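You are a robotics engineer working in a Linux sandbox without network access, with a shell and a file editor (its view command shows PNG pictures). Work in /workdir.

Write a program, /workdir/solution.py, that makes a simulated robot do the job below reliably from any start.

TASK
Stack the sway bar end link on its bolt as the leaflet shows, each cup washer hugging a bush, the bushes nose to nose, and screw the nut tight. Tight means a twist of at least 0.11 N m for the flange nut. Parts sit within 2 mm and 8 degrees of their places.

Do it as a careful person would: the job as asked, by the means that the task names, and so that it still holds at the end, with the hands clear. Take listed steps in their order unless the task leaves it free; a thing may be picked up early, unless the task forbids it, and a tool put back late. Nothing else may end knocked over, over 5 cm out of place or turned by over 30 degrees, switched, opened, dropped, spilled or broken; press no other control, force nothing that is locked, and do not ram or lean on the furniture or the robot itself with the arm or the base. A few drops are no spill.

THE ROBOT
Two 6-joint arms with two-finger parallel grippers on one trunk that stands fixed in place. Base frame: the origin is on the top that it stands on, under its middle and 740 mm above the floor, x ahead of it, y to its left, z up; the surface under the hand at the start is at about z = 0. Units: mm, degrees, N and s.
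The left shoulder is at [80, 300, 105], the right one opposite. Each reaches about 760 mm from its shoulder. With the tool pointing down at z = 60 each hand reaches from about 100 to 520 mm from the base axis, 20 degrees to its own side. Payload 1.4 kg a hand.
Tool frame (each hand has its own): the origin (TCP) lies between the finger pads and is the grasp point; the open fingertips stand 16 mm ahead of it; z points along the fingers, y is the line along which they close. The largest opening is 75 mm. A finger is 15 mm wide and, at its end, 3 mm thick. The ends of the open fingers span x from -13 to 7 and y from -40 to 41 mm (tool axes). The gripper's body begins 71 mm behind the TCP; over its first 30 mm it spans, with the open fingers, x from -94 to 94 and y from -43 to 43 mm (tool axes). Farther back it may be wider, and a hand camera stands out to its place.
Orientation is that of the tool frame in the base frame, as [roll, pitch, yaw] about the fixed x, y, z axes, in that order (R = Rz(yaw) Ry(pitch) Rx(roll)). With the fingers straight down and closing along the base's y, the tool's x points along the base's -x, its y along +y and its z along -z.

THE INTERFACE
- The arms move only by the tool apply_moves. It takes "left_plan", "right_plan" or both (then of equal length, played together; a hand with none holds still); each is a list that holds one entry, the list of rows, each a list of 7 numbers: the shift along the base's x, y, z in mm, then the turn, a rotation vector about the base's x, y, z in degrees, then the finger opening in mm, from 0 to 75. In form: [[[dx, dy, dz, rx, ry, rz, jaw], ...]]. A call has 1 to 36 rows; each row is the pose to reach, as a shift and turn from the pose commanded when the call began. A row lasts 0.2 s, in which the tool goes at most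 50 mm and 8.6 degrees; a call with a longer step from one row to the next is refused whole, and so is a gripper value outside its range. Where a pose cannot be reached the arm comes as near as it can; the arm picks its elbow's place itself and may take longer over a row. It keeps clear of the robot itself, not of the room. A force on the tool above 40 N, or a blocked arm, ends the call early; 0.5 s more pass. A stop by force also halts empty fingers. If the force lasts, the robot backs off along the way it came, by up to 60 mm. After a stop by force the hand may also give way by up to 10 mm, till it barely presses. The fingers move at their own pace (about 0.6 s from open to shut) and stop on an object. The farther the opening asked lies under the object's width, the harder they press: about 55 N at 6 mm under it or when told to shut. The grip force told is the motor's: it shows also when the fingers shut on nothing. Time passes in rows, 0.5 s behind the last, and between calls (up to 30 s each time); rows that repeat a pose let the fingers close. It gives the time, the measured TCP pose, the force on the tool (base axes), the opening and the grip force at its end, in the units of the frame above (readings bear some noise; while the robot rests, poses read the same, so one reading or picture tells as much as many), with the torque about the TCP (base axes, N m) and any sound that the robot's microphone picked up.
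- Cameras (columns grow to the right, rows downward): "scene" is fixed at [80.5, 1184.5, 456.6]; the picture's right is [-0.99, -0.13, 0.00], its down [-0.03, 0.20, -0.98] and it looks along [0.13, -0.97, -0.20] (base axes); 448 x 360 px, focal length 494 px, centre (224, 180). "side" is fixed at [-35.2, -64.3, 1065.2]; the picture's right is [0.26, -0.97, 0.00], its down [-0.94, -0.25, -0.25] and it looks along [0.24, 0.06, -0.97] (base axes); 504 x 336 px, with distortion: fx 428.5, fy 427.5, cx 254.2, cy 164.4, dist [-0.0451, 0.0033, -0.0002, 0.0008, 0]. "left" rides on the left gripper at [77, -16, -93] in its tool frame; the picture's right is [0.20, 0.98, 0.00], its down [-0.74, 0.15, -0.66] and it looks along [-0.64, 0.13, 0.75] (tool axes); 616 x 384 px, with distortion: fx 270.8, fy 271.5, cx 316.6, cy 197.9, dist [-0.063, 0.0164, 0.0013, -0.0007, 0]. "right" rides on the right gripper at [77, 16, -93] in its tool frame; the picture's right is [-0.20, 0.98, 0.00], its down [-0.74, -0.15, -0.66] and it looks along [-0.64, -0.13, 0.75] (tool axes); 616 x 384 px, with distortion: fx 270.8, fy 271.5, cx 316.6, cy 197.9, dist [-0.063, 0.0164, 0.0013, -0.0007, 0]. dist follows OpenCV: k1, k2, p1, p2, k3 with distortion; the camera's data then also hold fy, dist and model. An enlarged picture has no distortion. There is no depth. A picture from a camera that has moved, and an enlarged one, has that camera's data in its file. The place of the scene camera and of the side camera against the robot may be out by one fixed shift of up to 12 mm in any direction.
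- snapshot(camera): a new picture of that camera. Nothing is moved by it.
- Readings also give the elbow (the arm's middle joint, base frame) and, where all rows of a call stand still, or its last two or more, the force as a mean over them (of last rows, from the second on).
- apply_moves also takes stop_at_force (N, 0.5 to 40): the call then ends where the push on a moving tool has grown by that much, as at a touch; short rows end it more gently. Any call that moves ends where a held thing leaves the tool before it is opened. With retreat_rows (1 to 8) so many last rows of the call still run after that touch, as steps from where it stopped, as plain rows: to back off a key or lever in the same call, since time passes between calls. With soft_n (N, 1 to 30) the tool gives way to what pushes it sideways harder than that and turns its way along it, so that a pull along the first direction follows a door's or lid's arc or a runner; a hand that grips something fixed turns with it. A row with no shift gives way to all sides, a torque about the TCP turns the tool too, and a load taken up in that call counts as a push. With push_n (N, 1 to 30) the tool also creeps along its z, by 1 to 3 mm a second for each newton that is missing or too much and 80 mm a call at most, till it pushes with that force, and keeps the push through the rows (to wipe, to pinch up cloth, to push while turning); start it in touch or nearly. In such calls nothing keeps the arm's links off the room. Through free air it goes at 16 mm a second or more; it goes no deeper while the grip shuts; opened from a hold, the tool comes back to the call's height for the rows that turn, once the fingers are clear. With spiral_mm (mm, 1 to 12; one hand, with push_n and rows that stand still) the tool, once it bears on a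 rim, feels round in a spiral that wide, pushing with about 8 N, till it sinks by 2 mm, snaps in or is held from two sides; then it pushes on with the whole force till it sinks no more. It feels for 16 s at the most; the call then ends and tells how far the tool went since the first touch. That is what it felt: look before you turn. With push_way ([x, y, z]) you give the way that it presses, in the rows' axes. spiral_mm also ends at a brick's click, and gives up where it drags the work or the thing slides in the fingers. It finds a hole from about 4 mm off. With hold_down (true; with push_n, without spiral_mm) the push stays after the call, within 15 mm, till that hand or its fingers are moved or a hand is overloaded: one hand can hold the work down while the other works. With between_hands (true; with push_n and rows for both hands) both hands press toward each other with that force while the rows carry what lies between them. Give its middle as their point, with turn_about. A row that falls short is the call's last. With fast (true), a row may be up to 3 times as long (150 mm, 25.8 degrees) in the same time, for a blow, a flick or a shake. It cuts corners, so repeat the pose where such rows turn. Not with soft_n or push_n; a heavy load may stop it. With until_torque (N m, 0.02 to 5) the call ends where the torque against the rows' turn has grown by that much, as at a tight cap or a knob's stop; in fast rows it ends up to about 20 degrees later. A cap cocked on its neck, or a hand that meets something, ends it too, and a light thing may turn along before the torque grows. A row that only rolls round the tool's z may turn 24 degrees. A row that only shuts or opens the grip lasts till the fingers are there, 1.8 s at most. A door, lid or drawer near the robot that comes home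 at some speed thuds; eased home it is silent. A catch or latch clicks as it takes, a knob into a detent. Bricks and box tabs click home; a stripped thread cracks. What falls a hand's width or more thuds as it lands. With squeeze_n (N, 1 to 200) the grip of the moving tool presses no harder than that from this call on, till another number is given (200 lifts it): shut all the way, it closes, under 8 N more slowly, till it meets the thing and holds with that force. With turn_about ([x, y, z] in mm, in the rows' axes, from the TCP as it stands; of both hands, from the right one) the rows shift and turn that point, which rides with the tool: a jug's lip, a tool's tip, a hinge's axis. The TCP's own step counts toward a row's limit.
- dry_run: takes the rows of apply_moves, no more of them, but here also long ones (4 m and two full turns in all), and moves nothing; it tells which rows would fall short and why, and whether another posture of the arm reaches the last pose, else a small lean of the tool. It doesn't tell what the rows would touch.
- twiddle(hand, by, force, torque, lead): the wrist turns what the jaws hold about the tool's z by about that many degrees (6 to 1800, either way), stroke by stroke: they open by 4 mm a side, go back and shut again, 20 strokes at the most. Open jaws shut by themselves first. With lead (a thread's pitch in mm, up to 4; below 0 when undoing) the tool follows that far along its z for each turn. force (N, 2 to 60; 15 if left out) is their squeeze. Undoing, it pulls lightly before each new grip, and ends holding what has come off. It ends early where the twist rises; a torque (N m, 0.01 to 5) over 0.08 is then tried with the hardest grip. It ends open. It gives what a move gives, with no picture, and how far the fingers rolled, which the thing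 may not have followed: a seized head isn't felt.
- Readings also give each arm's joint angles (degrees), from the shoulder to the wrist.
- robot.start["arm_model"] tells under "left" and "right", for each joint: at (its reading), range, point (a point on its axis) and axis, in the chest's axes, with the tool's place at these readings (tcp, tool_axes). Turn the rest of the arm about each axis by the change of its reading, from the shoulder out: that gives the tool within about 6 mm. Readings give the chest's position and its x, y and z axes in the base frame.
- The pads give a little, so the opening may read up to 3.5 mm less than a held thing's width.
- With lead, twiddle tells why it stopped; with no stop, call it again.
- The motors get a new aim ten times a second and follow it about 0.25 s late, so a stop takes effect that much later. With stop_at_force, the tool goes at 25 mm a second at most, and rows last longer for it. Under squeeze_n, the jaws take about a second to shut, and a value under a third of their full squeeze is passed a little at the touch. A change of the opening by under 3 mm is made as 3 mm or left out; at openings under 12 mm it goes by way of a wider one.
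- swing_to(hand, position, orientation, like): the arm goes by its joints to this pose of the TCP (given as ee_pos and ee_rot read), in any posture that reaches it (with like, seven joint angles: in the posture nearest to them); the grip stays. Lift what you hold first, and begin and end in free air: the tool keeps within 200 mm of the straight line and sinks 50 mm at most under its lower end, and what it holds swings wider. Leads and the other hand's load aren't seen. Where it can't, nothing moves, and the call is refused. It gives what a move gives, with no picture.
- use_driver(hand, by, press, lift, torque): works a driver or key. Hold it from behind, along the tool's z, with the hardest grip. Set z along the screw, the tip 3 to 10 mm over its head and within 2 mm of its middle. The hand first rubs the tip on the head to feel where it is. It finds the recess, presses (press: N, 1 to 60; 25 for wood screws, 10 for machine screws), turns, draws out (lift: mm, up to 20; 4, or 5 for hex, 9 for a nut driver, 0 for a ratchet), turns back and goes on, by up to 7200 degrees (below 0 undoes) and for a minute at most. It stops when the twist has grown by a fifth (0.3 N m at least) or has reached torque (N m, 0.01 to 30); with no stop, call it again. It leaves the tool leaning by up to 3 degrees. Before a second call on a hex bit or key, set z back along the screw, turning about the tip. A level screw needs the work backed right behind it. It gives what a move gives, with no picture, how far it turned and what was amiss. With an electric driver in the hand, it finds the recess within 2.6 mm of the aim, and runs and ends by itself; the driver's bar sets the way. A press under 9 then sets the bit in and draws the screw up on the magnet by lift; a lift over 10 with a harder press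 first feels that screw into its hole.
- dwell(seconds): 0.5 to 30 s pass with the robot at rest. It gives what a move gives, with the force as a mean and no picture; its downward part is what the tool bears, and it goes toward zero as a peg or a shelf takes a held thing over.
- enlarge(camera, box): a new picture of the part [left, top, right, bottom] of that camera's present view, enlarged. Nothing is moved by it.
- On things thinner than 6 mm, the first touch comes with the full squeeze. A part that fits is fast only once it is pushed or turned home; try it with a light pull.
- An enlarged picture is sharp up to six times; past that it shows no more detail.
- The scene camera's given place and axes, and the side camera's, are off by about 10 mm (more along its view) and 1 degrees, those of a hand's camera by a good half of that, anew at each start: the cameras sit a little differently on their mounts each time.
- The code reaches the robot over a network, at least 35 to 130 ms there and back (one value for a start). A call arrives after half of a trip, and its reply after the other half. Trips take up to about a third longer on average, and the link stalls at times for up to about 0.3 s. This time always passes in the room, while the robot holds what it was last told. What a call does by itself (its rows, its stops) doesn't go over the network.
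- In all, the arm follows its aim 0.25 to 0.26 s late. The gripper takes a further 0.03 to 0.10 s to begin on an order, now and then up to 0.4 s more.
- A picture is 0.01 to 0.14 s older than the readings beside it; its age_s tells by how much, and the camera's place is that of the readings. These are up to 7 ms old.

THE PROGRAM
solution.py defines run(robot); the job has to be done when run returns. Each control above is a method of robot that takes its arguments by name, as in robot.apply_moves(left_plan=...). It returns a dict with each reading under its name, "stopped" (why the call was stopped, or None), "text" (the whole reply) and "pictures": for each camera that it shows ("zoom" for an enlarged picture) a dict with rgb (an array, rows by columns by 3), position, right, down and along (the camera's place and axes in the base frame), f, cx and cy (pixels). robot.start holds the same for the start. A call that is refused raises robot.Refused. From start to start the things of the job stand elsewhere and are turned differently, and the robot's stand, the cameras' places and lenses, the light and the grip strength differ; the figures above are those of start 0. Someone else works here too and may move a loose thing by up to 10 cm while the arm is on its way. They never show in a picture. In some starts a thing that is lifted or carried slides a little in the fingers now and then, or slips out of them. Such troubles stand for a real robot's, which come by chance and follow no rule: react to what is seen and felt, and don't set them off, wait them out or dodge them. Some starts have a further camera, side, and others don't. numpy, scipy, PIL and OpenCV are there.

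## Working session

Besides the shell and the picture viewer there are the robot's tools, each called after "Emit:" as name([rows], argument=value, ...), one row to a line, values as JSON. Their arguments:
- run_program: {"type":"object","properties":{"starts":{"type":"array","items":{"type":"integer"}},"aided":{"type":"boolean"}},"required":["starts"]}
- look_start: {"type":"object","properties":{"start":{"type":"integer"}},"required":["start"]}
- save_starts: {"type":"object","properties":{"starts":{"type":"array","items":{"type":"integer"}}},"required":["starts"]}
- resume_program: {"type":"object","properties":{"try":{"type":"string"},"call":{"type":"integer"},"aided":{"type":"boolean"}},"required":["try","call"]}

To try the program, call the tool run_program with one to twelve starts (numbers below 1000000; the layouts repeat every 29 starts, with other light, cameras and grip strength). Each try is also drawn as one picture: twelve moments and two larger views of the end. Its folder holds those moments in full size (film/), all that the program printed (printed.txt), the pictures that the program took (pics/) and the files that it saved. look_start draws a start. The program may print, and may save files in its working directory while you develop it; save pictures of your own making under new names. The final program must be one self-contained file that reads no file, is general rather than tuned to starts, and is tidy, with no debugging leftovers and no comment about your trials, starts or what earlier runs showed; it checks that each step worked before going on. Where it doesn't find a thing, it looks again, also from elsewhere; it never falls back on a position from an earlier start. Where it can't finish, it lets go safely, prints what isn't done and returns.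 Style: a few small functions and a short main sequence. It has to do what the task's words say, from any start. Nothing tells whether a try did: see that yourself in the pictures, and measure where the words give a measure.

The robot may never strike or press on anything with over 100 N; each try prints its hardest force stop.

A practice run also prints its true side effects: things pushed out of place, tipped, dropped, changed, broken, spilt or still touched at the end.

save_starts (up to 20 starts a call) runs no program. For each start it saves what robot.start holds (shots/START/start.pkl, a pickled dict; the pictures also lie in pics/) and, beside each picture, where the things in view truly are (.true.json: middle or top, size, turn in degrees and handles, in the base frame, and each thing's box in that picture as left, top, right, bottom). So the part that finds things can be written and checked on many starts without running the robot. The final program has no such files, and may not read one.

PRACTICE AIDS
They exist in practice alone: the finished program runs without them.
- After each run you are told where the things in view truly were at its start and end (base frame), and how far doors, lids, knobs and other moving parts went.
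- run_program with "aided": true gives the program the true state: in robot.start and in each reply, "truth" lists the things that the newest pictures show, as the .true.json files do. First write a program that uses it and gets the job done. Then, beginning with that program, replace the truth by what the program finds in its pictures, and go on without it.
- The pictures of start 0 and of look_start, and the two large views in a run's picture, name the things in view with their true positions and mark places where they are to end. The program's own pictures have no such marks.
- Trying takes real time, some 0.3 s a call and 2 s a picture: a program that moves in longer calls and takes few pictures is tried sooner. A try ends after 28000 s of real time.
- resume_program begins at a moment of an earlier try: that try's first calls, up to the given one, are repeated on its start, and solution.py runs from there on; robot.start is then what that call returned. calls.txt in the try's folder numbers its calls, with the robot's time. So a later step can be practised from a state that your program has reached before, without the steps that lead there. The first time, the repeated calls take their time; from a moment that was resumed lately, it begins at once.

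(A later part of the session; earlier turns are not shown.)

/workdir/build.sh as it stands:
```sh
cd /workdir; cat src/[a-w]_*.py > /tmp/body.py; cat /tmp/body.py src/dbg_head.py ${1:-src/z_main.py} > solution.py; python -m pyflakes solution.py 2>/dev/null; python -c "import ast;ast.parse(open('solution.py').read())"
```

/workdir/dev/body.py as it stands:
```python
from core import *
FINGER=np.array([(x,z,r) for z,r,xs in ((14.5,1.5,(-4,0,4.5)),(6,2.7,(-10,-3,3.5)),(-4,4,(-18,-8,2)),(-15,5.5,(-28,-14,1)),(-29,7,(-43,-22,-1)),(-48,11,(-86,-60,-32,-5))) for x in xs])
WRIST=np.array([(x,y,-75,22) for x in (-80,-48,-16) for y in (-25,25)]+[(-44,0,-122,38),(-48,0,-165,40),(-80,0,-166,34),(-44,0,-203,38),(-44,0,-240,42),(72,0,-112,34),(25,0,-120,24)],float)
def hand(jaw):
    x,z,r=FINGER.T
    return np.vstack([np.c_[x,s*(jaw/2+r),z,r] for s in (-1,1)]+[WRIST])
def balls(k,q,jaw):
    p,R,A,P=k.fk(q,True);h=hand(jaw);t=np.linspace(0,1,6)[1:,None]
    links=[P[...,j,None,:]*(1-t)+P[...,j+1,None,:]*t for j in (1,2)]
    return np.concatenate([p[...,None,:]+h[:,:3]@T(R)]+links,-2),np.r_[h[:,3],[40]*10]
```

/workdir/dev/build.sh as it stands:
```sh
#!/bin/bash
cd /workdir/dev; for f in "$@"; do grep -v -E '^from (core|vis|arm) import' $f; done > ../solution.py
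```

```bash
cd /workdir && cat dev/lib.py dev/sk.py; cat runs/019_start31/log.txt | tail -120
```

```text
import glob,pickle,os,sys
os.environ['OMP_NUM_THREADS']='1'
def source(*names):
    return ''.join(open(f).read() for f in sorted(glob.glob('/workdir/src/[a-w]_*.py')))
exec(compile(source(),'src','exec'))
cv2.setNumThreads(1)
np.set_printoptions(precision=2,suppress=True,linewidth=220)
def note(*a): print(*[round(float(x),2) if isinstance(x,(float,np.floating)) else x for x in a])
def sheet(ims,cols):
    ims=list(ims);h=max(i.shape[0] for i in ims);w=max(i.shape[1] for i in ims);ims=[np.pad(i,((0,h-i.shape[0]),(0,w-i.shape[1]),(0,0))) for i in ims]
    while len(ims)%cols: ims.append(ims[0]*0)
    cv2.imwrite('/workdir/dev/m.png',np.vstack([np.hstack(ims[i:i+cols]) for i in range(0,len(ims),cols)])[:,:,::-1])
def draw(v,items,k=1):
    im=cv2.resize(v.rgb,None,fx=k,fy=k,interpolation=cv2.INTER_CUBIC)
    for S,c,R in items:
        for u in S.outline(v,c,R)[1]: cv2.circle(im,tuple(np.round(((u+.5)*k-.5)*16).astype(int)),12,(255,0,0),-1,cv2.LINE_AA,4)
    return im
def crop(v,S,c,R,n=300,mm=55,text=''):
    k=n/mm/v.scale(c);u=(v.project(c)*k).astype(int);im=np.pad(draw(v,[(S,c,R)] if S else [],k),((n,n),(n,n),(0,0)));u=np.clip(u,0,v.size*k).astype(int)+n//2;im=im[u[1]:u[1]+n,u[0]:u[0]+n].copy()
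    cv2.putText(im,text,(2,12),0,.45,(0,255,0));return im
def load_calls(d):
    out=[];f=open(d+'/calls.pkl','rb')
    try:
        while 1: out.append(pickle.load(f))
    except EOFError: pass
    return out
def picture_of(d,i,calls):
    (k,p),=calls[i][2]['pictures'].items();f=glob.glob(f'{d}/pics/{i+2:03d}_{k}.png') or glob.glob(f'{d}/pics/{i+1:03d}_{k}.png')
    return dict(p,rgb=cv2.imread(f[0])[:,:,::-1].copy())
class Replay:
    class Refused(Exception): pass
    def __init__(s,d):
        s.d=d;s.start=pickle.load(open(d+'/start.pkl','rb'));s.calls=load_calls(d);s.i=0
        s.files=[f for f in sorted(glob.glob(d+'/pics/*.png'),key=lambda f:int(os.path.basename(f).split('_')[0])) if not os.path.basename(f).startswith('000')];s.k=0
    def __getattr__(s,name):
        def call(**kw):
            n,k,r=s.calls[s.i];s.i+=1
            if n!=name: raise StopIteration(f'replay {s.i}: {n} != {name}')
            if r['pictures']:
                r=dict(r,pictures={a:dict(p,rgb=cv2.imread(s.files[s.k])[:,:,::-1].copy()) for a,p in r['pictures'].items()});s.k+=1
            return r
        return call
def kept(run,*tags):
    out=[]
    for d in sorted(glob.glob(f'/workdir/runs/{run}')):
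        if not os.path.exists(d+'/kept.pkl'): continue
        f=open(d+'/kept.pkl','rb')
        while 1:
            try: k=pickle.load(f)
            except EOFError: break
            if tags and k['tag'] not in tags: continue
            k['run']=os.path.basename(d);k['s']=int(d.split('start')[1].split('_')[0]);out.append(k)
    return out
def view_of(k):
    K=k['K'];v=View(dict(f=K[0,0],fy=K[1,1],cx=K[0,2]+.5,cy=K[1,2]+.5,rgb=cv2.imdecode(k['png'],1),position=k['eye'],right=k['R'][:,0],down=k['R'][:,1],along=k['R'][:,2]));v.colours-=k['tint'];return v
def show(k,n=250,mm=70):
    v=view_of(k);p=k['part'];t=f"{k['s']}:{k['call']} {k['tag']}"
    return crop(v,KINDS[p[0]],p[1],p[2],n,mm,t+f' {p[0][:4]} {p[3]:.2f}') if p else crop(v,None,k.get('spot',k.get('tip')),0,n,mm,t)
def state(path):
    import io
    named={k:v for k,v in globals().items() if isinstance(v,(type,Shape,Block)) and k[0]!='_'}
    u=pickle.Unpickler(io.BytesIO(pickle.load(open(path,'rb'))));u.persistent_load=named.get
    b,more=u.load();return (b,)+more
def keep(*a,**k): pass
from lib import *
K=kept(sys.argv[1],*sys.argv[2].split(','));calls=[int(x) for x in sys.argv[3:]]
K=[k for k in K if not calls or k['call'] in calls]
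sheet([show(k,220) for k in K[:56]],8)
[412 54] stand by [ 23.62 -31.1  115.72  70.39  71.57  45.29] 1.43
[413 54] travel left [ 23.62 -31.1  115.72  70.39  71.57  45.29] 0
[415 54] held nut [300.53 -29.47 224.2 ] [-0.03 -0.13  0.99] 0.57
[419 54] held nut [304.65 -30.83 202.84] [ 0.01 -0.01  1.  ] 0.58
[419 54] beside nut [302.77 -33.93 205.39] [ 0.01 -0.01  1.  ] 0.42
[419 54] align [0.73 2.06] 0.79 [-0.41 -1.54 -2.2  -0.75  0.52 -1.97] [-0.63 -2.16 13.36] [0.5  1.46 8.84] 11.31 [0.95 1.5  0.63]
[422 54] aligned [ 0.43 -0.08  0.18]
[423 54] entered [-0.11 -0.7   4.41] [0.8, 0.6, 3.0]
[424 54] wiggled 3.5 [ 0.17 -1.2   1.77] [-0.6, -0.8, 0.6]
[425 54] nut nut [303.7  -33.15 188.48] [0.02 0.01 1.  ] 0.64
[425 54] under washer [304.27 -33.05 171.24] [-0.  0. -1.] 0.7
[425 54] nut gap 8.16 187.88
[425 55] stand by [ 23.62 -31.1  115.72  70.39  71.57  45.29] 0.12
[426 55] stroke True [ 0.23 -0.36  0.81] [304.07 -32.26 188.  ] [-1.2, -2.7, -2.6] [0.01, 0.04, 0.02] 15.9
[429 55] nut nut [303.97 -33.18 188.05] [0.01 0.01 1.  ] 0.63
[429 55] under washer [304.41 -33.07 170.99] [-0.  0. -1.] 0.69
[429 55] nut gap 8.03 187.63
[431 55] regrip 0 16.0 [ 0.67  1.03 -0.76] [-0.44  0.7  -0.28]
[432 55] stroke True [ 1.96 -0.05  0.29] [304.01 -32.37 188.  ] [0.2, -2.9, -0.5] [0.09, 0.01, 0.0] 15.9
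[435 55] regrip 1 16.0 [0.6  0.68 1.31] [-0.59  0.89  0.51]
[436 55] stroke True [1.36 0.94 1.89] [304.3  -32.89 188.  ] [-0.8, -1.9, -0.3] [-0.02, -0.09, 0.04] 16.0
[439 55] regrip 2 16.0 [-0.29 -0.74 -0.23] [-0.84  0.48  0.17]
[440 55] stroke True [-0.03  0.66  1.15] [304.74 -33.1  188.  ] [-1.4, -1.5, 0.0] [-0.01, -0.05, 0.02] 16.0
[443 55] regrip 3 15.9 [0.26 0.39 0.63] [-1.2   0.71  0.44]
[444 55] stroke True [0.32 1.07 1.52] [304.91 -33.   188.  ] [0.6, -0.3, -0.9] [-0.03, 0.01, 0.06] 15.9
[447 55] regrip 4 16.0 [-0.1   0.45  0.7 ] [-1.48  0.81  0.29]
[448 55] stroke True [0.7  1.42 1.62] [305.24 -32.92 188.  ] [-1.0, -0.8, 1.2] [-0.03, -0.04, 0.05] 16.0
[451 55] regrip 5 16.0 [-0.14  1.19  0.78] [-1.25  1.25  0.71]
[452 55] stroke True [0.76 1.98 1.93] [305.71 -32.89 188.  ] [0.1, -2.7, 0.1] [0.06, -0.05, 0.04] 16.0
[455 55] nut nut [303.96 -32.78 186.31] [0. 0. 1.] 0.62
[455 55] under washer [304.3  -33.11 170.79] [-0.  0. -1.] 0.72
[455 55] nut gap 6.7 186.07
[457 55] regrip 6 15.9 [-0.79  0.6   0.35] [-1.    1.44  0.89]
[458 55] stroke True [-0.06  1.8   2.02] [306.34 -32.79 188.  ] [-0.4, -1.7, -0.1] [0.03, 0.03, 0.04] 15.9
[461 55] regrip 7 16.0 [-1.46 -0.48  0.69] [-1.04  1.04  1.19]
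[462 56] stroke True [-0.73  0.98  2.25] [306.8 -32.5 188. ] [-0.2, -1.2, -0.7] [0.09, -0.05, 0.07] 16.0
[465 56] regrip 8 16.0 [-1.46 -0.2  -0.45] [-0.69  0.97  1.11]
[466 56] stroke True [-0.26  0.67  1.43] [306.94 -32.17 188.  ] [-0.3, -1.4, -0.9] [-0.01, -0.02, 0.05] 16.0
[469 56] regrip 9 15.9 [-1.67 -0.16 -0.61] [-0.72  0.81  0.75]
[470 56] stroke True [-0.37  0.36  1.32] [307.08 -32.   188.  ] [-0.5, 0.1, 0.2] [-0.01, 0.0, 0.03] 15.9
[473 56] regrip 10 16.0 [-1.46 -0.04  0.37] [-1.15  0.92  0.92]
[474 56] stroke True [-0.36  0.26  2.18] [307.12 -31.85 188.  ] [-1.8, -2.4, -0.1] [0.0, 0.0, 0.06] 16.0
[477 56] regrip 11 16.0 [-1.18  0.5  -0.75] [-0.94  1.02  0.7 ]
[478 56] stroke True [0.3  0.84 1.12] [307.13 -31.72 188.  ] [-1.0, -2.6, -0.6] [0.14, -0.1, 0.02] 16.0
[481 56] nut nut [303.76 -32.72 184.98] [0. 0. 1.] 0.64
[481 56] under washer [304.12 -32.92 170.96] [-0.  0. -1.] 0.74
[481 56] nut gap 5.13 184.74
[483 56] regrip 12 15.9 [-1.25 -0.59  0.1 ] [-0.92  0.88  0.39]
[484 56] stroke True [-0.38  0.47  1.54] [307.39 -31.67 188.  ] [-1.5, -0.9, -0.2] [0.06, -0.05, 0.01] 15.9
[487 56] regrip 13 16.0 [-1.66 -0.7   0.24] [-0.88  0.79  0.68]
[488 56] stroke True [-0.74  0.21  1.33] [307.46 -31.5  188.  ] [-0.9, -0.6, -0.2] [0.02, -0.02, 0.05] 16.0
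[491 56] regrip 14 16.0 [-1.2  -0.61  0.36] [-0.77  0.67  0.94]
[492 56] stroke True [-0.05  0.41  1.94] [307.4  -31.27 188.  ] [-0.9, -1.2, 0.1] [0.02, -0.01, 0.02] 16.0
[495 56] regrip 15 15.9 [-1.56  0.23  0.03] [-0.69  0.66  1.34]
[496 56] stroke True [-0.09  0.07  2.35] [307.5 -31.2 188. ] [-0.4, -2.0, 0.5] [-0.04, 0.02, 0.04] 15.9
[499 56] regrip 16 16.0 [-1.94 -0.18 -0.63] [-1.22  0.52  1.12]
[500 56] stroke True [-0.37 -0.06  1.47] [307.5  -31.17 188.  ] [0.3, -1.6, -0.3] [0.03, 0.07, 0.03] 16.0
[503 56] regrip 17 16.0 [-1.45  1.24 -0.34] [-1.1   0.93  1.  ]
[504 56] stroke True [0.6  0.64 1.54] [307.43 -31.08 188.  ] [-0.6, 0.3, -1.1] [0.08, -0.01, 0.03] 16.0
[507 56] nut nut [303.92 -32.75 183.46] [0. 0. 1.] 0.62
[507 57] under washer [304.26 -32.98 170.92] [-0.  0. -1.] 0.74
[507 57] nut gap 3.66 183.23
[509 57] regrip 18 15.9 [-1.52 -0.17 -0.12] [-0.93  1.04  0.93]
[510 57] stroke True [0.06 0.41 1.66] [307.69 -31.14 188.  ] [-1.2, -1.5, 0.3] [-0.04, 0.05, 0.04] 15.9
[513 57] regrip 19 16.0 [-2.12 -0.06 -0.01] [-1.26  1.01  0.89]
[514 57] stroke True [-0.26  0.26  1.57] [307.81 -31.09 188.  ] [-0.6, -2.2, 0.7] [-0.05, 0.05, 0.01] 16.0
[517 57] regrip 20 16.0 [-1.37 -0.69  0.79] [-1.01  0.84  0.85]
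[518 57] stroke True [-0.29  0.53  2.12] [307.84 -30.99 188.  ] [-1.8, -3.8, -1.0] [0.1, -0.07, 0.05] 16.0
[521 57] regrip 21 15.9 [-1.9  -0.57 -0.06] [-0.92  0.43  0.82]
[522 57] stroke True [-0.52 -0.23  1.78] [307.93 -30.83 188.  ] [-1.8, -2.0, 0.0] [-0.02, -0.08, 0.03] 15.9
[525 57] regrip 22 16.0 [-1.27 -0.01  0.58] [-0.74  0.58  1.07]
[526 57] stroke True [ 0.02 -0.11  2.  ] [307.79 -30.73 188.  ] [-0.1, -0.3, -0.3] [-0.09, 0.1, 0.01] 16.0
[529 57] regrip 23 16.0 [-1.88 -0.34  0.04] [-0.95  0.53  0.86]
[530 57] stroke True [-0.63 -0.38  1.6 ] [307.77 -30.76 188.  ] [-0.4, -2.1, 0.6] [-0.03, 0.09, 0.0] 16.0
[533 57] nut nut [304.18 -32.92 181.84] [0. 0. 1.] 0.59
[533 57] under washer [304.6  -33.13 170.84] [-0.  0. -1.] 0.76
[533 57] nut gap 2.09 181.56
[535 57] regrip 24 15.9 [-1.53  0.1   1.05] [-1.18  0.7   1.28]
[536 57] stroke True [ 0.02 -0.32  2.59] [307.58 -30.65 188.  ] [-0.4, -2.1, -0.1] [-0.01, -0.06, 0.08] 15.9
[539 57] regrip 25 16.0 [-1.55 -0.85 -0.23] [-0.92  0.02  1.22]
[540 57] stroke True [-0.49 -0.31  1.78] [307.5 -30.7 188. ] [-0.6, -1.8, -0.2] [0.01, -0.05, 0.03] 16.0
[543 57] regrip 26 16.0 [-1.28  1.08  0.12] [-1.15  0.34  1.15]
[544 57] stroke True [ 0.71 -0.25  1.83] [307.34 -30.62 188.  ] [0.6, -1.7, 0.1] [-0.07, 0.08, 0.0] 16.0
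[547 57] regrip 27 15.9 [-1.62 -0.33 -0.49] [-1.27 -0.03  0.81]
[548 57] stroke True [-0.66 -0.29  1.6 ] [307.38 -30.84 188.  ] [-0.1, -1.3, 0.0] [-0.03, 0.01, 0.04] 15.9
[551 57] regrip 28 16.0 [-1.04 -0.71  0.05] [-1.11 -0.26  0.81]
[552 57] stroke True [-0.48 -0.39  1.59] [307.21 -30.71 188.  ] [-1.0, -2.0, -1.8] [0.05, 0.11, 0.03] 16.0
[555 57] regrip 29 16.0 [-0.96  1.16  0.07] [-0.9   0.07  0.9 ]
[556 57] stroke True [ 0.48 -0.1   1.89] [307.04 -30.65 188.  ] [0.3, -1.2, -0.1] [0.06, 0.04, 0.02] 16.0
[559 57] nut nut [304.09 -32.83 180.37] [ 0.   -0.01  1.  ] 0.61
[559 57] under washer [304.49 -33.14 170.71] [-0.  0. -1.] 0.75
[559 57] nut gap 0.79 180.12
[561 57] regrip 30 15.9 [-0.91  0.59 -0.5 ] [-0.66  0.21  0.56]
[562 58] stroke True [ 0.72 -0.3   1.31] [307.08 -30.79 188.  ] [-0.4, -1.8, 0.3] [0.07, -0.06, 0.03] 15.9
[565 58] regrip 31 16.0 [-1.4   0.48  0.55] [-0.94  0.32  0.78]
[566 58] stroke True [ 0.06 -0.19  1.71] [307.11 -31.02 188.  ] [-1.2, -2.2, 0.0] [0.06, -0.05, 0.02] 16.0
[569 58] regrip 32 16.0 [-0.98 -0.11  0.68] [-0.65  0.46  1.  ]
[570 58] stroke True [ 0.13 -0.15  2.19] [307.07 -31.07 188.  ] [-0.7, -1.0, 0.0] [0.05, 0.04, 0.03] 16.0
[573 58] regrip 33 15.9 [-1.69 -0.65  0.25] [-0.85  0.03  1.07]
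[574 58] stroke True [-0.46 -0.59  1.8 ] [307.05 -31.12 188.  ] [-0.3, -1.9, -1.8] [0.0, -0.03, 0.06] 15.9
[577 58] regrip 34 16.0 [-1.05  0.23  0.58] [-0.89  0.23  1.19]
[578 58] stroke True [ 0.47 -0.26  2.56] [306.83 -31.09 188.  ] [-0.2, -0.7, -0.9] [0.09, -0.05, 0.05] 16.0
[581 58] regrip 35 16.0 [-0.88  0.84 -1.17] [-0.78  0.6   0.74]
[582 58] stopped right stopped in row 13 (right hand): the torque grew by the amount asked; the commanded pose is now the measured one [ 52.07   3.54  86.54  60.81 103.09  26.69] [ 52.24   3.96  86.26  61.7  104.01  30.86]
[582 58] stroke False [ 1.21 -0.26  1.69] [306.83 -31.25 188.  ] [2.0, 0.9, 0.6] [-0.11, 0.07, 0.08] 16.1
[585 58] nut nut [303.86 -32.71 179.16] [ 0.01 -0.    1.  ] 0.62
[585 58] under washer [304.39 -32.88 171.08] [-0.  0. -1.] 0.76
[585 58] nut gap -0.88 178.94
[587 58] regrip 36 16.3 [-1.25  0.4  -1.47] [-0.91  1.08 -0.19]
[588 58] stopped right stopped in row 2 (right hand): the torque grew by the amount asked; the commanded pose is now the measured one [ 43.12   4.33  85.66  62.46  71.   -31.93] [ 52.29   3.92  86.18  61.83 104.03  30.91]
[588 58] stroke False [ 4.9  -3.78  0.45] [306.83 -31.25 188.  ] [0.0, -0.9, 0.5] [0.04, 0.03, 0.23] 16.3
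[591 58] nut nut [303.82 -32.67 179.13] [0.01 0.   1.  ] 0.6
[591 58] under washer [304.25 -32.87 171.09] [-0.  0. -1.] 0.75
[591 58] nut gap -0.91 178.9
[593 58] regrip 37 16.5 [-1.23  0.31  0.99] [-1.17  1.32  0.05]
[594 58] stopped right stopped in row 2 (right hand): the torque grew by the amount asked; the commanded pose is now the measured one [ 43.28   4.17  85.31  62.65  71.51 -30.78] [ 52.3    3.86  86.03  62.04 104.03  30.91]
[594 58] stroke False [ 4.78 -3.51  1.94] [306.83 -31.25 188.  ] [-0.9, -2.0, -2.0] [-0.03, -0.13, 0.26] 16.3
[597 59] nut nut [303.97 -32.73 179.06] [0.01 0.   1.  ] 0.63
[597 59] under washer [304.43 -32.97 171.  ] [-0.  0. -1.] 0.75
[597 59] nut gap -0.87 178.84
```

```bash
cd /workdir && sh build.sh && wc -l solution.py
```

```text
1498 solution.py
```

Emit:
run_program(starts=[30,33,34,35,37,38,61,87])

```text
start 30: the program ran to its end; ended at 2044 s after 1373 calls; force stops 0; side effects: none; picture: runs/020_start30/film.png
truly, at the start (base frame, mm): cup washer middle [159.0, 456.0, 27.0], turned -55.0 degrees; blue link bush middle [250.0, 12.0, 14.0], turned 94.0 degrees; blue link bush middle [297.0, -96.0, 22.0], turned -89.0 degrees; cup washer middle [194.0, 406.0, 24.0], turned -55.0 degrees; spacer tube middle [204.0, 35.0, 23.0], turned 6.0 degrees; cup washer middle [240.0, 439.0, 27.0], turned -55.0 degrees; yellow link bush middle [199.0, -7.0, 10.0], turned -74.0 degrees; yellow link bush middle [353.0, -95.0, 22.0], turned -89.0 degrees; cup washer middle [205.0, 488.0, 24.0], turned -55.0 degrees; flange nut middle [440.0, 571.0, 6.0], turned -51.0 degrees; washer board middle [217.0, 423.0, 15.0], turned -55.0 degrees; bush board middle [324.0, -35.0, 11.0], turned -89.0 degrees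; nylon cam middle [360.0, 1005.0, 13.0], turned -90.0 degrees
truly, at the end (base frame, mm): cup washer middle [305.0, 170.0, 135.0], turned -67.0 degrees; blue link bush middle [305.0, 170.0, 56.0], turned -33.0 degrees; blue link bush middle [305.0, 170.0, 75.0], turned -67.0 degrees; cup washer middle [305.0, 169.0, 172.0], turned -46.0 degrees; spacer tube middle [305.0, 170.0, 110.0], turned 131.0 degrees; cup washer middle [305.0, 170.0, 47.0], turned -32.0 degrees; yellow link bush middle [305.0, 170.0, 144.0], turned 57.0 degrees; yellow link bush middle [305.0, 170.0, 163.0], turned -81.0 degrees; cup washer middle [305.0, 170.0, 84.0], turned -67.0 degrees; flange nut middle [305.0, 170.0, 181.0], turned -119.0 degrees; bush board middle [324.0, -35.0, 11.0], turned -90.0 degrees; washer board middle [216.0, 421.0, 15.0], turned -54.0 degrees; end link leaflet middle [522.0, 160.0, 133.0], turned -96.0 degrees
Step 7: the yellow bush slipped in the fingers.
Step 10: the nut did not get tight.
Step 10: no nut lies where a hand can take it.
Step 10: no nut lies where a hand can take it.
Step 10: no nut lies where a hand can take it.
Step 10: no nut lies where a hand can take it.
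Not done, as the nut could not be fitted. Still to fit: nut

start 33: the program ran to its end; ended at 2154 s after 1450 calls; force stops 0; side effects: none; picture: runs/020_start33/film.png
truly, at the start (base frame, mm): cup washer middle [286.0, 223.0, 27.0], turned -80.0 degrees; blue link bush middle [340.0, 14.0, 10.0], turned -140.0 degrees; blue link bush middle [345.0, -354.0, 22.0], turned -83.0 degrees; cup washer middle [296.0, 164.0, 24.0], turned -80.0 degrees; spacer tube middle [398.0, -85.0, 23.0], turned -131.0 degrees; cup washer middle [351.0, 174.0, 27.0], turned -80.0 degrees; yellow link bush middle [217.0, -177.0, 10.0], turned -126.0 degrees; yellow link bush middle [401.0, -347.0, 22.0], turned -83.0 degrees; cup washer middle [341.0, 233.0, 24.0], turned -80.0 degrees; flange nut middle [299.0, -133.0, 14.0], turned -37.0 degrees; bush board middle [366.0, -291.0, 11.0], turned -83.0 degrees; washer board middle [324.0, 169.0, 15.0], turned -80.0 degrees; end link leaflet middle [565.0, -43.0, 133.0], turned -87.0 degrees
truly, at the end (base frame, mm): cup washer middle [305.0, -80.0, 48.0], turned -179.0 degrees; blue link bush middle [305.0, -80.0, 56.0], turned -129.0 degrees; blue link bush middle [305.0, -80.0, 75.0], turned -67.0 degrees; cup washer middle [306.0, -80.0, 84.0], turned 173.0 degrees; spacer tube middle [306.0, -80.0, 110.0], turned -128.0 degrees; cup washer middle [306.0, -80.0, 135.0], turned -165.0 degrees; yellow link bush middle [305.0, -80.0, 144.0], turned -70.0 degrees; yellow link bush middle [305.0, -80.0, 163.0], turned -35.0 degrees; cup washer middle [305.0, -80.0, 172.0], turned 170.0 degrees; flange nut middle [305.0, -80.0, 181.0], turned -166.0 degrees; washer board middle [323.0, 169.0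, 15.0], turned -80.0 degrees; bush board middle [364.0, -290.0, 11.0], turned -84.0 degrees; end link leaflet middle [565.0, -43.0, 133.0], turned -87.0 degrees
Step 7: the yellow bush is not where it was.
Step 7: the fingers did not get hold of the yellow bush.
Step 10: the nut did not go onto the bolt.
Step 10: the nut did not get tight.
Step 10: no nut lies where a hand can take it.
Step 10: no nut lies where a hand can take it.
Step 10: no nut lies where a hand can take it.
Not done, as the nut could not be fitted. Still to fit: nut

start 34: the program ran to its end; ended at 2078 s after 1386 calls; force stops 0; side effects: none; picture: runs/020_start34/film.png
truly, at the start (base frame, mm): cup washer middle [168.0, 466.0, 27.0], turned -81.0 degrees; blue link bush middle [425.0, 210.0, 10.0], turned 136.0 degrees; blue link bush middle [297.0, -120.0, 22.0], turned -90.0 degrees; cup washer middle [177.0, 407.0, 24.0], turned -81.0 degrees; spacer tube middle [239.0, -69.0, 23.0], turned 18.0 degrees; cup washer middle [232.0, 415.0, 27.0], turned -81.0 degrees; yellow link bush middle [415.0, -56.0, 10.0], turned -1.0 degrees; yellow link bush middle [353.0, -120.0, 22.0], turned -90.0 degrees; cup washer middle [223.0, 474.0, 24.0], turned -81.0 degrees; flange nut middle [359.0, 247.0, 6.0], turned -107.0 degrees; washer board middle [205.0, 411.0, 15.0], turned -81.0 degrees; bush board middle [325.0, -60.0, 11.0], turned -90.0 degrees; nylon cam middle [360.0, 1005.0, 13.0], turned -90.0 degrees
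truly, at the end (base frame, mm): cup washer middle [305.0, 170.0, 135.0], turned -87.0 degrees; blue link bush middle [305.0, 170.0, 56.0], turned -165.0 degrees; blue link bush middle [305.0, 170.0, 75.0], turned -75.0 degrees; cup washer middle [305.0, 171.0, 172.0], turned -75.0 degrees; spacer tube middle [305.0, 170.0, 110.0], turned 44.0 degrees; cup washer middle [305.0, 170.0, 47.0], turned -66.0 degrees; yellow link bush middle [305.0, 170.0, 144.0], turned 7.0 degrees; yellow link bush middle [305.0, 170.0, 163.0], turned -90.0 degrees; cup washer middle [305.0, 170.0, 84.0], turned -86.0 degrees; flange nut middle [305.0, 170.0, 181.0], turned -119.0 degrees; bush board middle [324.0, -57.0, 11.0], turned -90.0 degrees; washer board middle [204.0, 410.0, 15.0], turned -81.0 degrees; end link leaflet middle [576.0, 262.0, 133.0], turned -89.0 degrees
Step 2: the blue bush slipped in the fingers.
Step 10: the nut did not get tight.
Step 10: no nut lies where a hand can take it.
Step 10: no nut lies where a hand can take it.
Step 10: no nut lies where a hand can take it.
Step 10: no nut lies where a hand can take it.
Not done, as the nut could not be fitted. Still to fit: nut

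start 35: the program ran to its end; ended at 1835 s after 1232 calls; force stops 0; side effects: none; picture: runs/020_start35/film.png
truly, at the start (base frame, mm): cup washer middle [240.0, 268.0, 27.0], turned -89.0 degrees; blue link bush middle [359.0, -76.0, 10.0], turned -110.0 degrees; blue link bush middle [287.0, -281.0, 22.0], turned -83.0 degrees; cup washer middle [241.0, 208.0, 24.0], turned -89.0 degrees; spacer tube middle [216.0, -31.0, 23.0], turned 121.0 degrees; cup washer middle [297.0, 209.0, 27.0], turned -89.0 degrees; yellow link bush middle [340.0, 73.0, 10.0], turned -136.0 degrees; yellow link bush middle [343.0, -274.0, 22.0], turned -83.0 degrees; cup washer middle [296.0, 269.0, 24.0], turned -89.0 degrees; flange nut middle [383.0, 248.0, 6.0], turned 159.0 degrees; bush board middle [307.0, -218.0, 11.0], turned -83.0 degrees; washer board middle [269.0, 209.0, 15.0], turned -89.0 degrees; end link leaflet middle [565.0, 82.0, 133.0], turned -101.0 degrees
truly, at the end (base frame, mm): cup washer middle [306.0, -30.0, 135.0], turned 156.0 degrees; blue link bush middle [305.0, -30.0, 56.0], turned -111.0 degrees; blue link bush middle [305.0, -30.0, 75.0], turned -94.0 degrees; cup washer middle [305.0, -30.0, 84.0], turned -33.0 degrees; spacer tube middle [305.0, -30.0, 110.0], turned 152.0 degrees; cup washer middle [305.0, -30.0, 48.0], turned 165.0 degrees; yellow link bush middle [305.0, -30.0, 144.0], turned -110.0 degrees; yellow link bush middle [305.0, -30.0, 163.0], turned -3.0 degrees; cup washer middle [305.0, -29.0, 172.0], turned 155.0 degrees; flange nut middle [305.0, -30.0, 181.0], turned 60.0 degrees; bush board middle [306.0, -218.0, 11.0], turned -83.0 degrees; washer board middle [268.0, 209.0, 15.0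], turned -88.0 degrees; end link leaflet middle [565.0, 82.0, 133.0], turned -101.0 degrees
Step 10: the nut did not get tight.
Step 10: no nut lies where a hand can take it.
Step 10: no nut lies where a hand can take it.
Step 10: no nut lies where a hand can take it.
Step 10: no nut lies where a hand can take it.
Not done, as the nut could not be fitted. Still to fit: nut

start 37: the program ran to its end; ended at 1205 s after 792 calls; force stops 1, the hardest at 40 N; side effects: none; picture: runs/020_start37/film.png
truly, at the start (base frame, mm): cup washer middle [169.0, 174.0, 27.0], turned -86.0 degrees; blue link bush middle [438.0, -438.0, 10.0], turned 127.0 degrees; blue link bush middle [301.0, -383.0, 22.0], turned -91.0 degrees; cup washer middle [173.0, 114.0, 24.0], turned -86.0 degrees; spacer tube middle [219.0, -382.0, 23.0], turned -56.0 degrees; cup washer middle [229.0, 118.0, 27.0], turned -86.0 degrees; yellow link bush middle [313.0, -179.0, 20.0], turned 14.0 degrees; yellow link bush middle [357.0, -384.0, 22.0], turned -91.0 degrees; cup washer middle [225.0, 178.0, 24.0], turned -86.0 degrees; flange nut middle [305.0, 5.0, 6.0], turned -120.0 degrees; bush board middle [330.0, -323.0, 11.0], turned -91.0 degrees; end link leaflet middle [587.0, -128.0, 133.0], turned -90.0 degrees; washer board middle [201.0, 116.0, 15.0], turned -86.0 degrees
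truly, at the end (base frame, mm): cup washer middle [306.0, -130.0, 135.0], turned -104.0 degrees; blue link bush middle [305.0, -130.0, 56.0], turned 177.0 degrees; blue link bush middle [305.0, -130.0, 75.0], turned -103.0 degrees; cup washer middle [305.0, -130.0, 84.0], turned -121.0 degrees; spacer tube middle [305.0, -130.0, 110.0], turned -74.0 degrees; cup washer middle [305.0, -130.0, 47.0], turned -113.0 degrees; yellow link bush middle [305.0, -130.0, 144.0], turned -47.0 degrees; yellow link bush middle [305.0, -130.0, 163.0], turned -71.0 degrees; cup washer middle [226.0, 14.0, 3.0], turned -104.0 degrees; flange nut middle [305.0, 5.0, 6.0], turned -120.0 degrees; washer board middle [203.0, 118.0, 15.0], turned -85.0 degrees; bush board middle [329.0, -323.0, 11.0], turned -92.0 degrees; end link leaflet middle [587.0, -128.0, 133.0], turned -90.0 degrees
Step 9: the washer does not sit well in the fingers.
Step 9: the fingers did not get hold of the washer.
Step 9: the fingers did not get hold of the washer.
Step 9: the fingers did not get hold of the washer.
Step 9: the fingers did not get hold of the washer.
Not done, as the washer could not be fitted. Still to fit: washer, nut

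start 38: the program ran to its end; ended at 1790 s after 1211 calls; force stops 0; side effects: none; picture: runs/020_start38/film.png
truly, at the start (base frame, mm): cup washer middle [209.0, 338.0, 27.0], turned -64.0 degrees; blue link bush middle [327.0, 110.0, 20.0], turned -152.0 degrees; blue link bush middle [331.0, -226.0, 22.0], turned -89.0 degrees; cup washer middle [236.0, 284.0, 24.0], turned -64.0 degrees; spacer tube middle [401.0, 51.0, 23.0], turned 1.0 degrees; cup washer middle [286.0, 309.0, 27.0], turned -64.0 degrees; yellow link bush middle [221.0, -93.0, 10.0], turned 31.0 degrees; yellow link bush middle [387.0, -224.0, 22.0], turned -89.0 degrees; cup washer middle [259.0, 363.0, 24.0], turned -64.0 degrees; flange nut middle [262.0, 214.0, 18.0], turned -168.0 degrees; bush board middle [357.0, -165.0, 11.0], turned -89.0 degrees; washer board middle [261.0, 297.0, 15.0], turned -64.0 degrees; end link leaflet middle [553.0, 63.0, 133.0], turned -96.0 degrees
truly, at the end (base frame, mm): cup washer middle [304.0, 70.0, 135.0], turned 172.0 degrees; blue link bush middle [305.0, 70.0, 56.0], turned -84.0 degrees; blue link bush middle [305.0, 70.0, 75.0], turned 9.0 degrees; cup washer middle [305.0, 70.0, 84.0], turned -20.0 degrees; spacer tube middle [305.0, 70.0, 110.0], turned 4.0 degrees; cup washer middle [305.0, 70.0, 48.0], turned -25.0 degrees; yellow link bush middle [305.0, 70.0, 144.0], turned 51.0 degrees; yellow link bush middle [305.0, 70.0, 163.0], turned -59.0 degrees; cup washer middle [305.0, 70.0, 172.0], turned 177.0 degrees; flange nut middle [305.0, 70.0, 181.0], turned -135.0 degrees; washer board middle [259.0, 297.0, 15.0], turned -63.0 degrees; bush board middle [357.0, -165.0, 11.0], turned -89.0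 degrees; end link leaflet middle [553.0, 63.0, 133.0], turned -96.0 degrees
Step 10: the nut did not get tight.
Step 10: no nut lies where a hand can take it.
Step 10: no nut lies where a hand can take it.
Step 10: no nut lies where a hand can take it.
Step 10: no nut lies where a hand can take it.
Not done, as the nut could not be fitted. Still to fit: nut

start 61: the program ran to its end; ended at 1904 s after 1249 calls; force stops 0; side effects: none; picture: runs/020_start61/film.png
truly, at the start (base frame, mm): cup washer middle [200.0, 139.0, 27.0], turned -114.0 degrees; blue link bush middle [393.0, -49.0, 10.0], turned -165.0 degrees; blue link bush middle [287.0, -267.0, 22.0], turned -77.0 degrees; cup washer middle [175.0, 84.0, 24.0], turned -114.0 degrees; spacer tube middle [373.0, 5.0, 23.0], turned -18.0 degrees; cup washer middle [226.0, 61.0, 27.0], turned -114.0 degrees; yellow link bush middle [327.0, -381.0, 10.0], turned -126.0 degrees; yellow link bush middle [341.0, -254.0, 22.0], turned -77.0 degrees; cup washer middle [251.0, 116.0, 24.0], turned -114.0 degrees; flange nut middle [375.0, 349.0, 6.0], turned -11.0 degrees; bush board middle [301.0, -202.0, 11.0], turned -77.0 degrees; end link leaflet middle [571.0, -64.0, 133.0], turned -87.0 degrees; washer board middle [201.0, 72.0, 15.0], turned -114.0 degrees
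truly, at the end (base frame, mm): cup washer middle [304.0, -30.0, 135.0], turned 167.0 degrees; blue link bush middle [305.0, -30.0, 56.0], turned -156.0 degrees; blue link bush middle [305.0, -30.0, 75.0], turned -92.0 degrees; cup washer middle [306.0, -30.0, 84.0], turned -128.0 degrees; spacer tube middle [304.0, -30.0, 110.0], turned -29.0 degrees; cup washer middle [306.0, -30.0, 48.0], turned -97.0 degrees; yellow link bush middle [305.0, -30.0, 144.0], turned -127.0 degrees; yellow link bush middle [305.0, -30.0, 163.0], turned -73.0 degrees; cup washer middle [305.0, -29.0, 172.0], turned 166.0 degrees; flange nut middle [305.0, -30.0, 181.0], turned -115.0 degrees; washer board middle [200.0, 72.0, 15.0], turned -114.0 degrees; bush board middle [300.0, -202.0, 11.0], turned -78.0 degrees; end link leaflet middle [571.0, -64.0, 133.0], turned -87.0 degrees
Step 10: the nut did not get tight.
Step 10: no nut lies where a hand can take it.
Step 10: no nut lies where a hand can take it.
Step 10: no nut lies where a hand can take it.
Step 10: no nut lies where a hand can take it.
Not done, as the nut could not be fitted. Still to fit: nut

start 87: the program ran to its end; ended at 1825 s after 1235 calls; force stops 0; side effects: none; picture: runs/020_start87/film.png
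truly, at the start (base frame, mm): cup washer middle [306.0, 252.0, 27.0], turned -94.0 degrees; blue link bush middle [384.0, -118.0, 10.0], turned -152.0 degrees; blue link bush middle [224.0, -257.0, 22.0], turned -100.0 degrees; cup washer middle [302.0, 192.0, 24.0], turned -94.0 degrees; spacer tube middle [238.0, -70.0, 23.0], turned -84.0 degrees; cup washer middle [358.0, 188.0, 27.0], turned -94.0 degrees; yellow link bush middle [284.0, 48.0, 14.0], turned 17.0 degrees; yellow link bush middle [280.0, -267.0, 22.0], turned -100.0 degrees; cup washer middle [362.0, 248.0, 24.0], turned -94.0 degrees; flange nut middle [241.0, 60.0, 6.0], turned -175.0 degrees; washer board middle [330.0, 190.0, 15.0], turned -94.0 degrees; bush board middle [263.0, -203.0, 11.0], turned -100.0 degrees; end link leaflet middle [580.0, -142.0, 133.0], turned -88.0 degrees
truly, at the end (base frame, mm): cup washer middle [305.0, -30.0, 135.0], turned 165.0 degrees; blue link bush middle [305.0, -30.0, 56.0], turned -136.0 degrees; blue link bush middle [305.0, -30.0, 75.0], turned -2.0 degrees; cup washer middle [305.0, -30.0, 84.0], turned 164.0 degrees; spacer tube middle [305.0, -29.0, 110.0], turned -133.0 degrees; cup washer middle [305.0, -30.0, 48.0], turned -176.0 degrees; yellow link bush middle [305.0, -30.0, 144.0], turned -35.0 degrees; yellow link bush middle [305.0, -30.0, 163.0], turned -2.0 degrees; cup washer middle [305.0, -30.0, 172.0], turned 178.0 degrees; flange nut middle [305.0, -30.0, 181.0], turned 137.0 degrees; bush board middle [262.0, -204.0, 11.0], turned -101.0 degrees; washer board middle [328.0, 191.0, 15.0], turned -93.0 degrees; end link leaflet middle [580.0, -142.0, 133.0], turned -88.0 degrees
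Step 10: the nut did not get tight.
Step 10: no nut lies where a hand can take it.
Step 10: no nut lies where a hand can take it.
Step 10: no nut lies where a hand can take it.
Step 10: no nut lies where a hand can take it.
Not done, as the nut could not be fitted. Still to fit: nut
```

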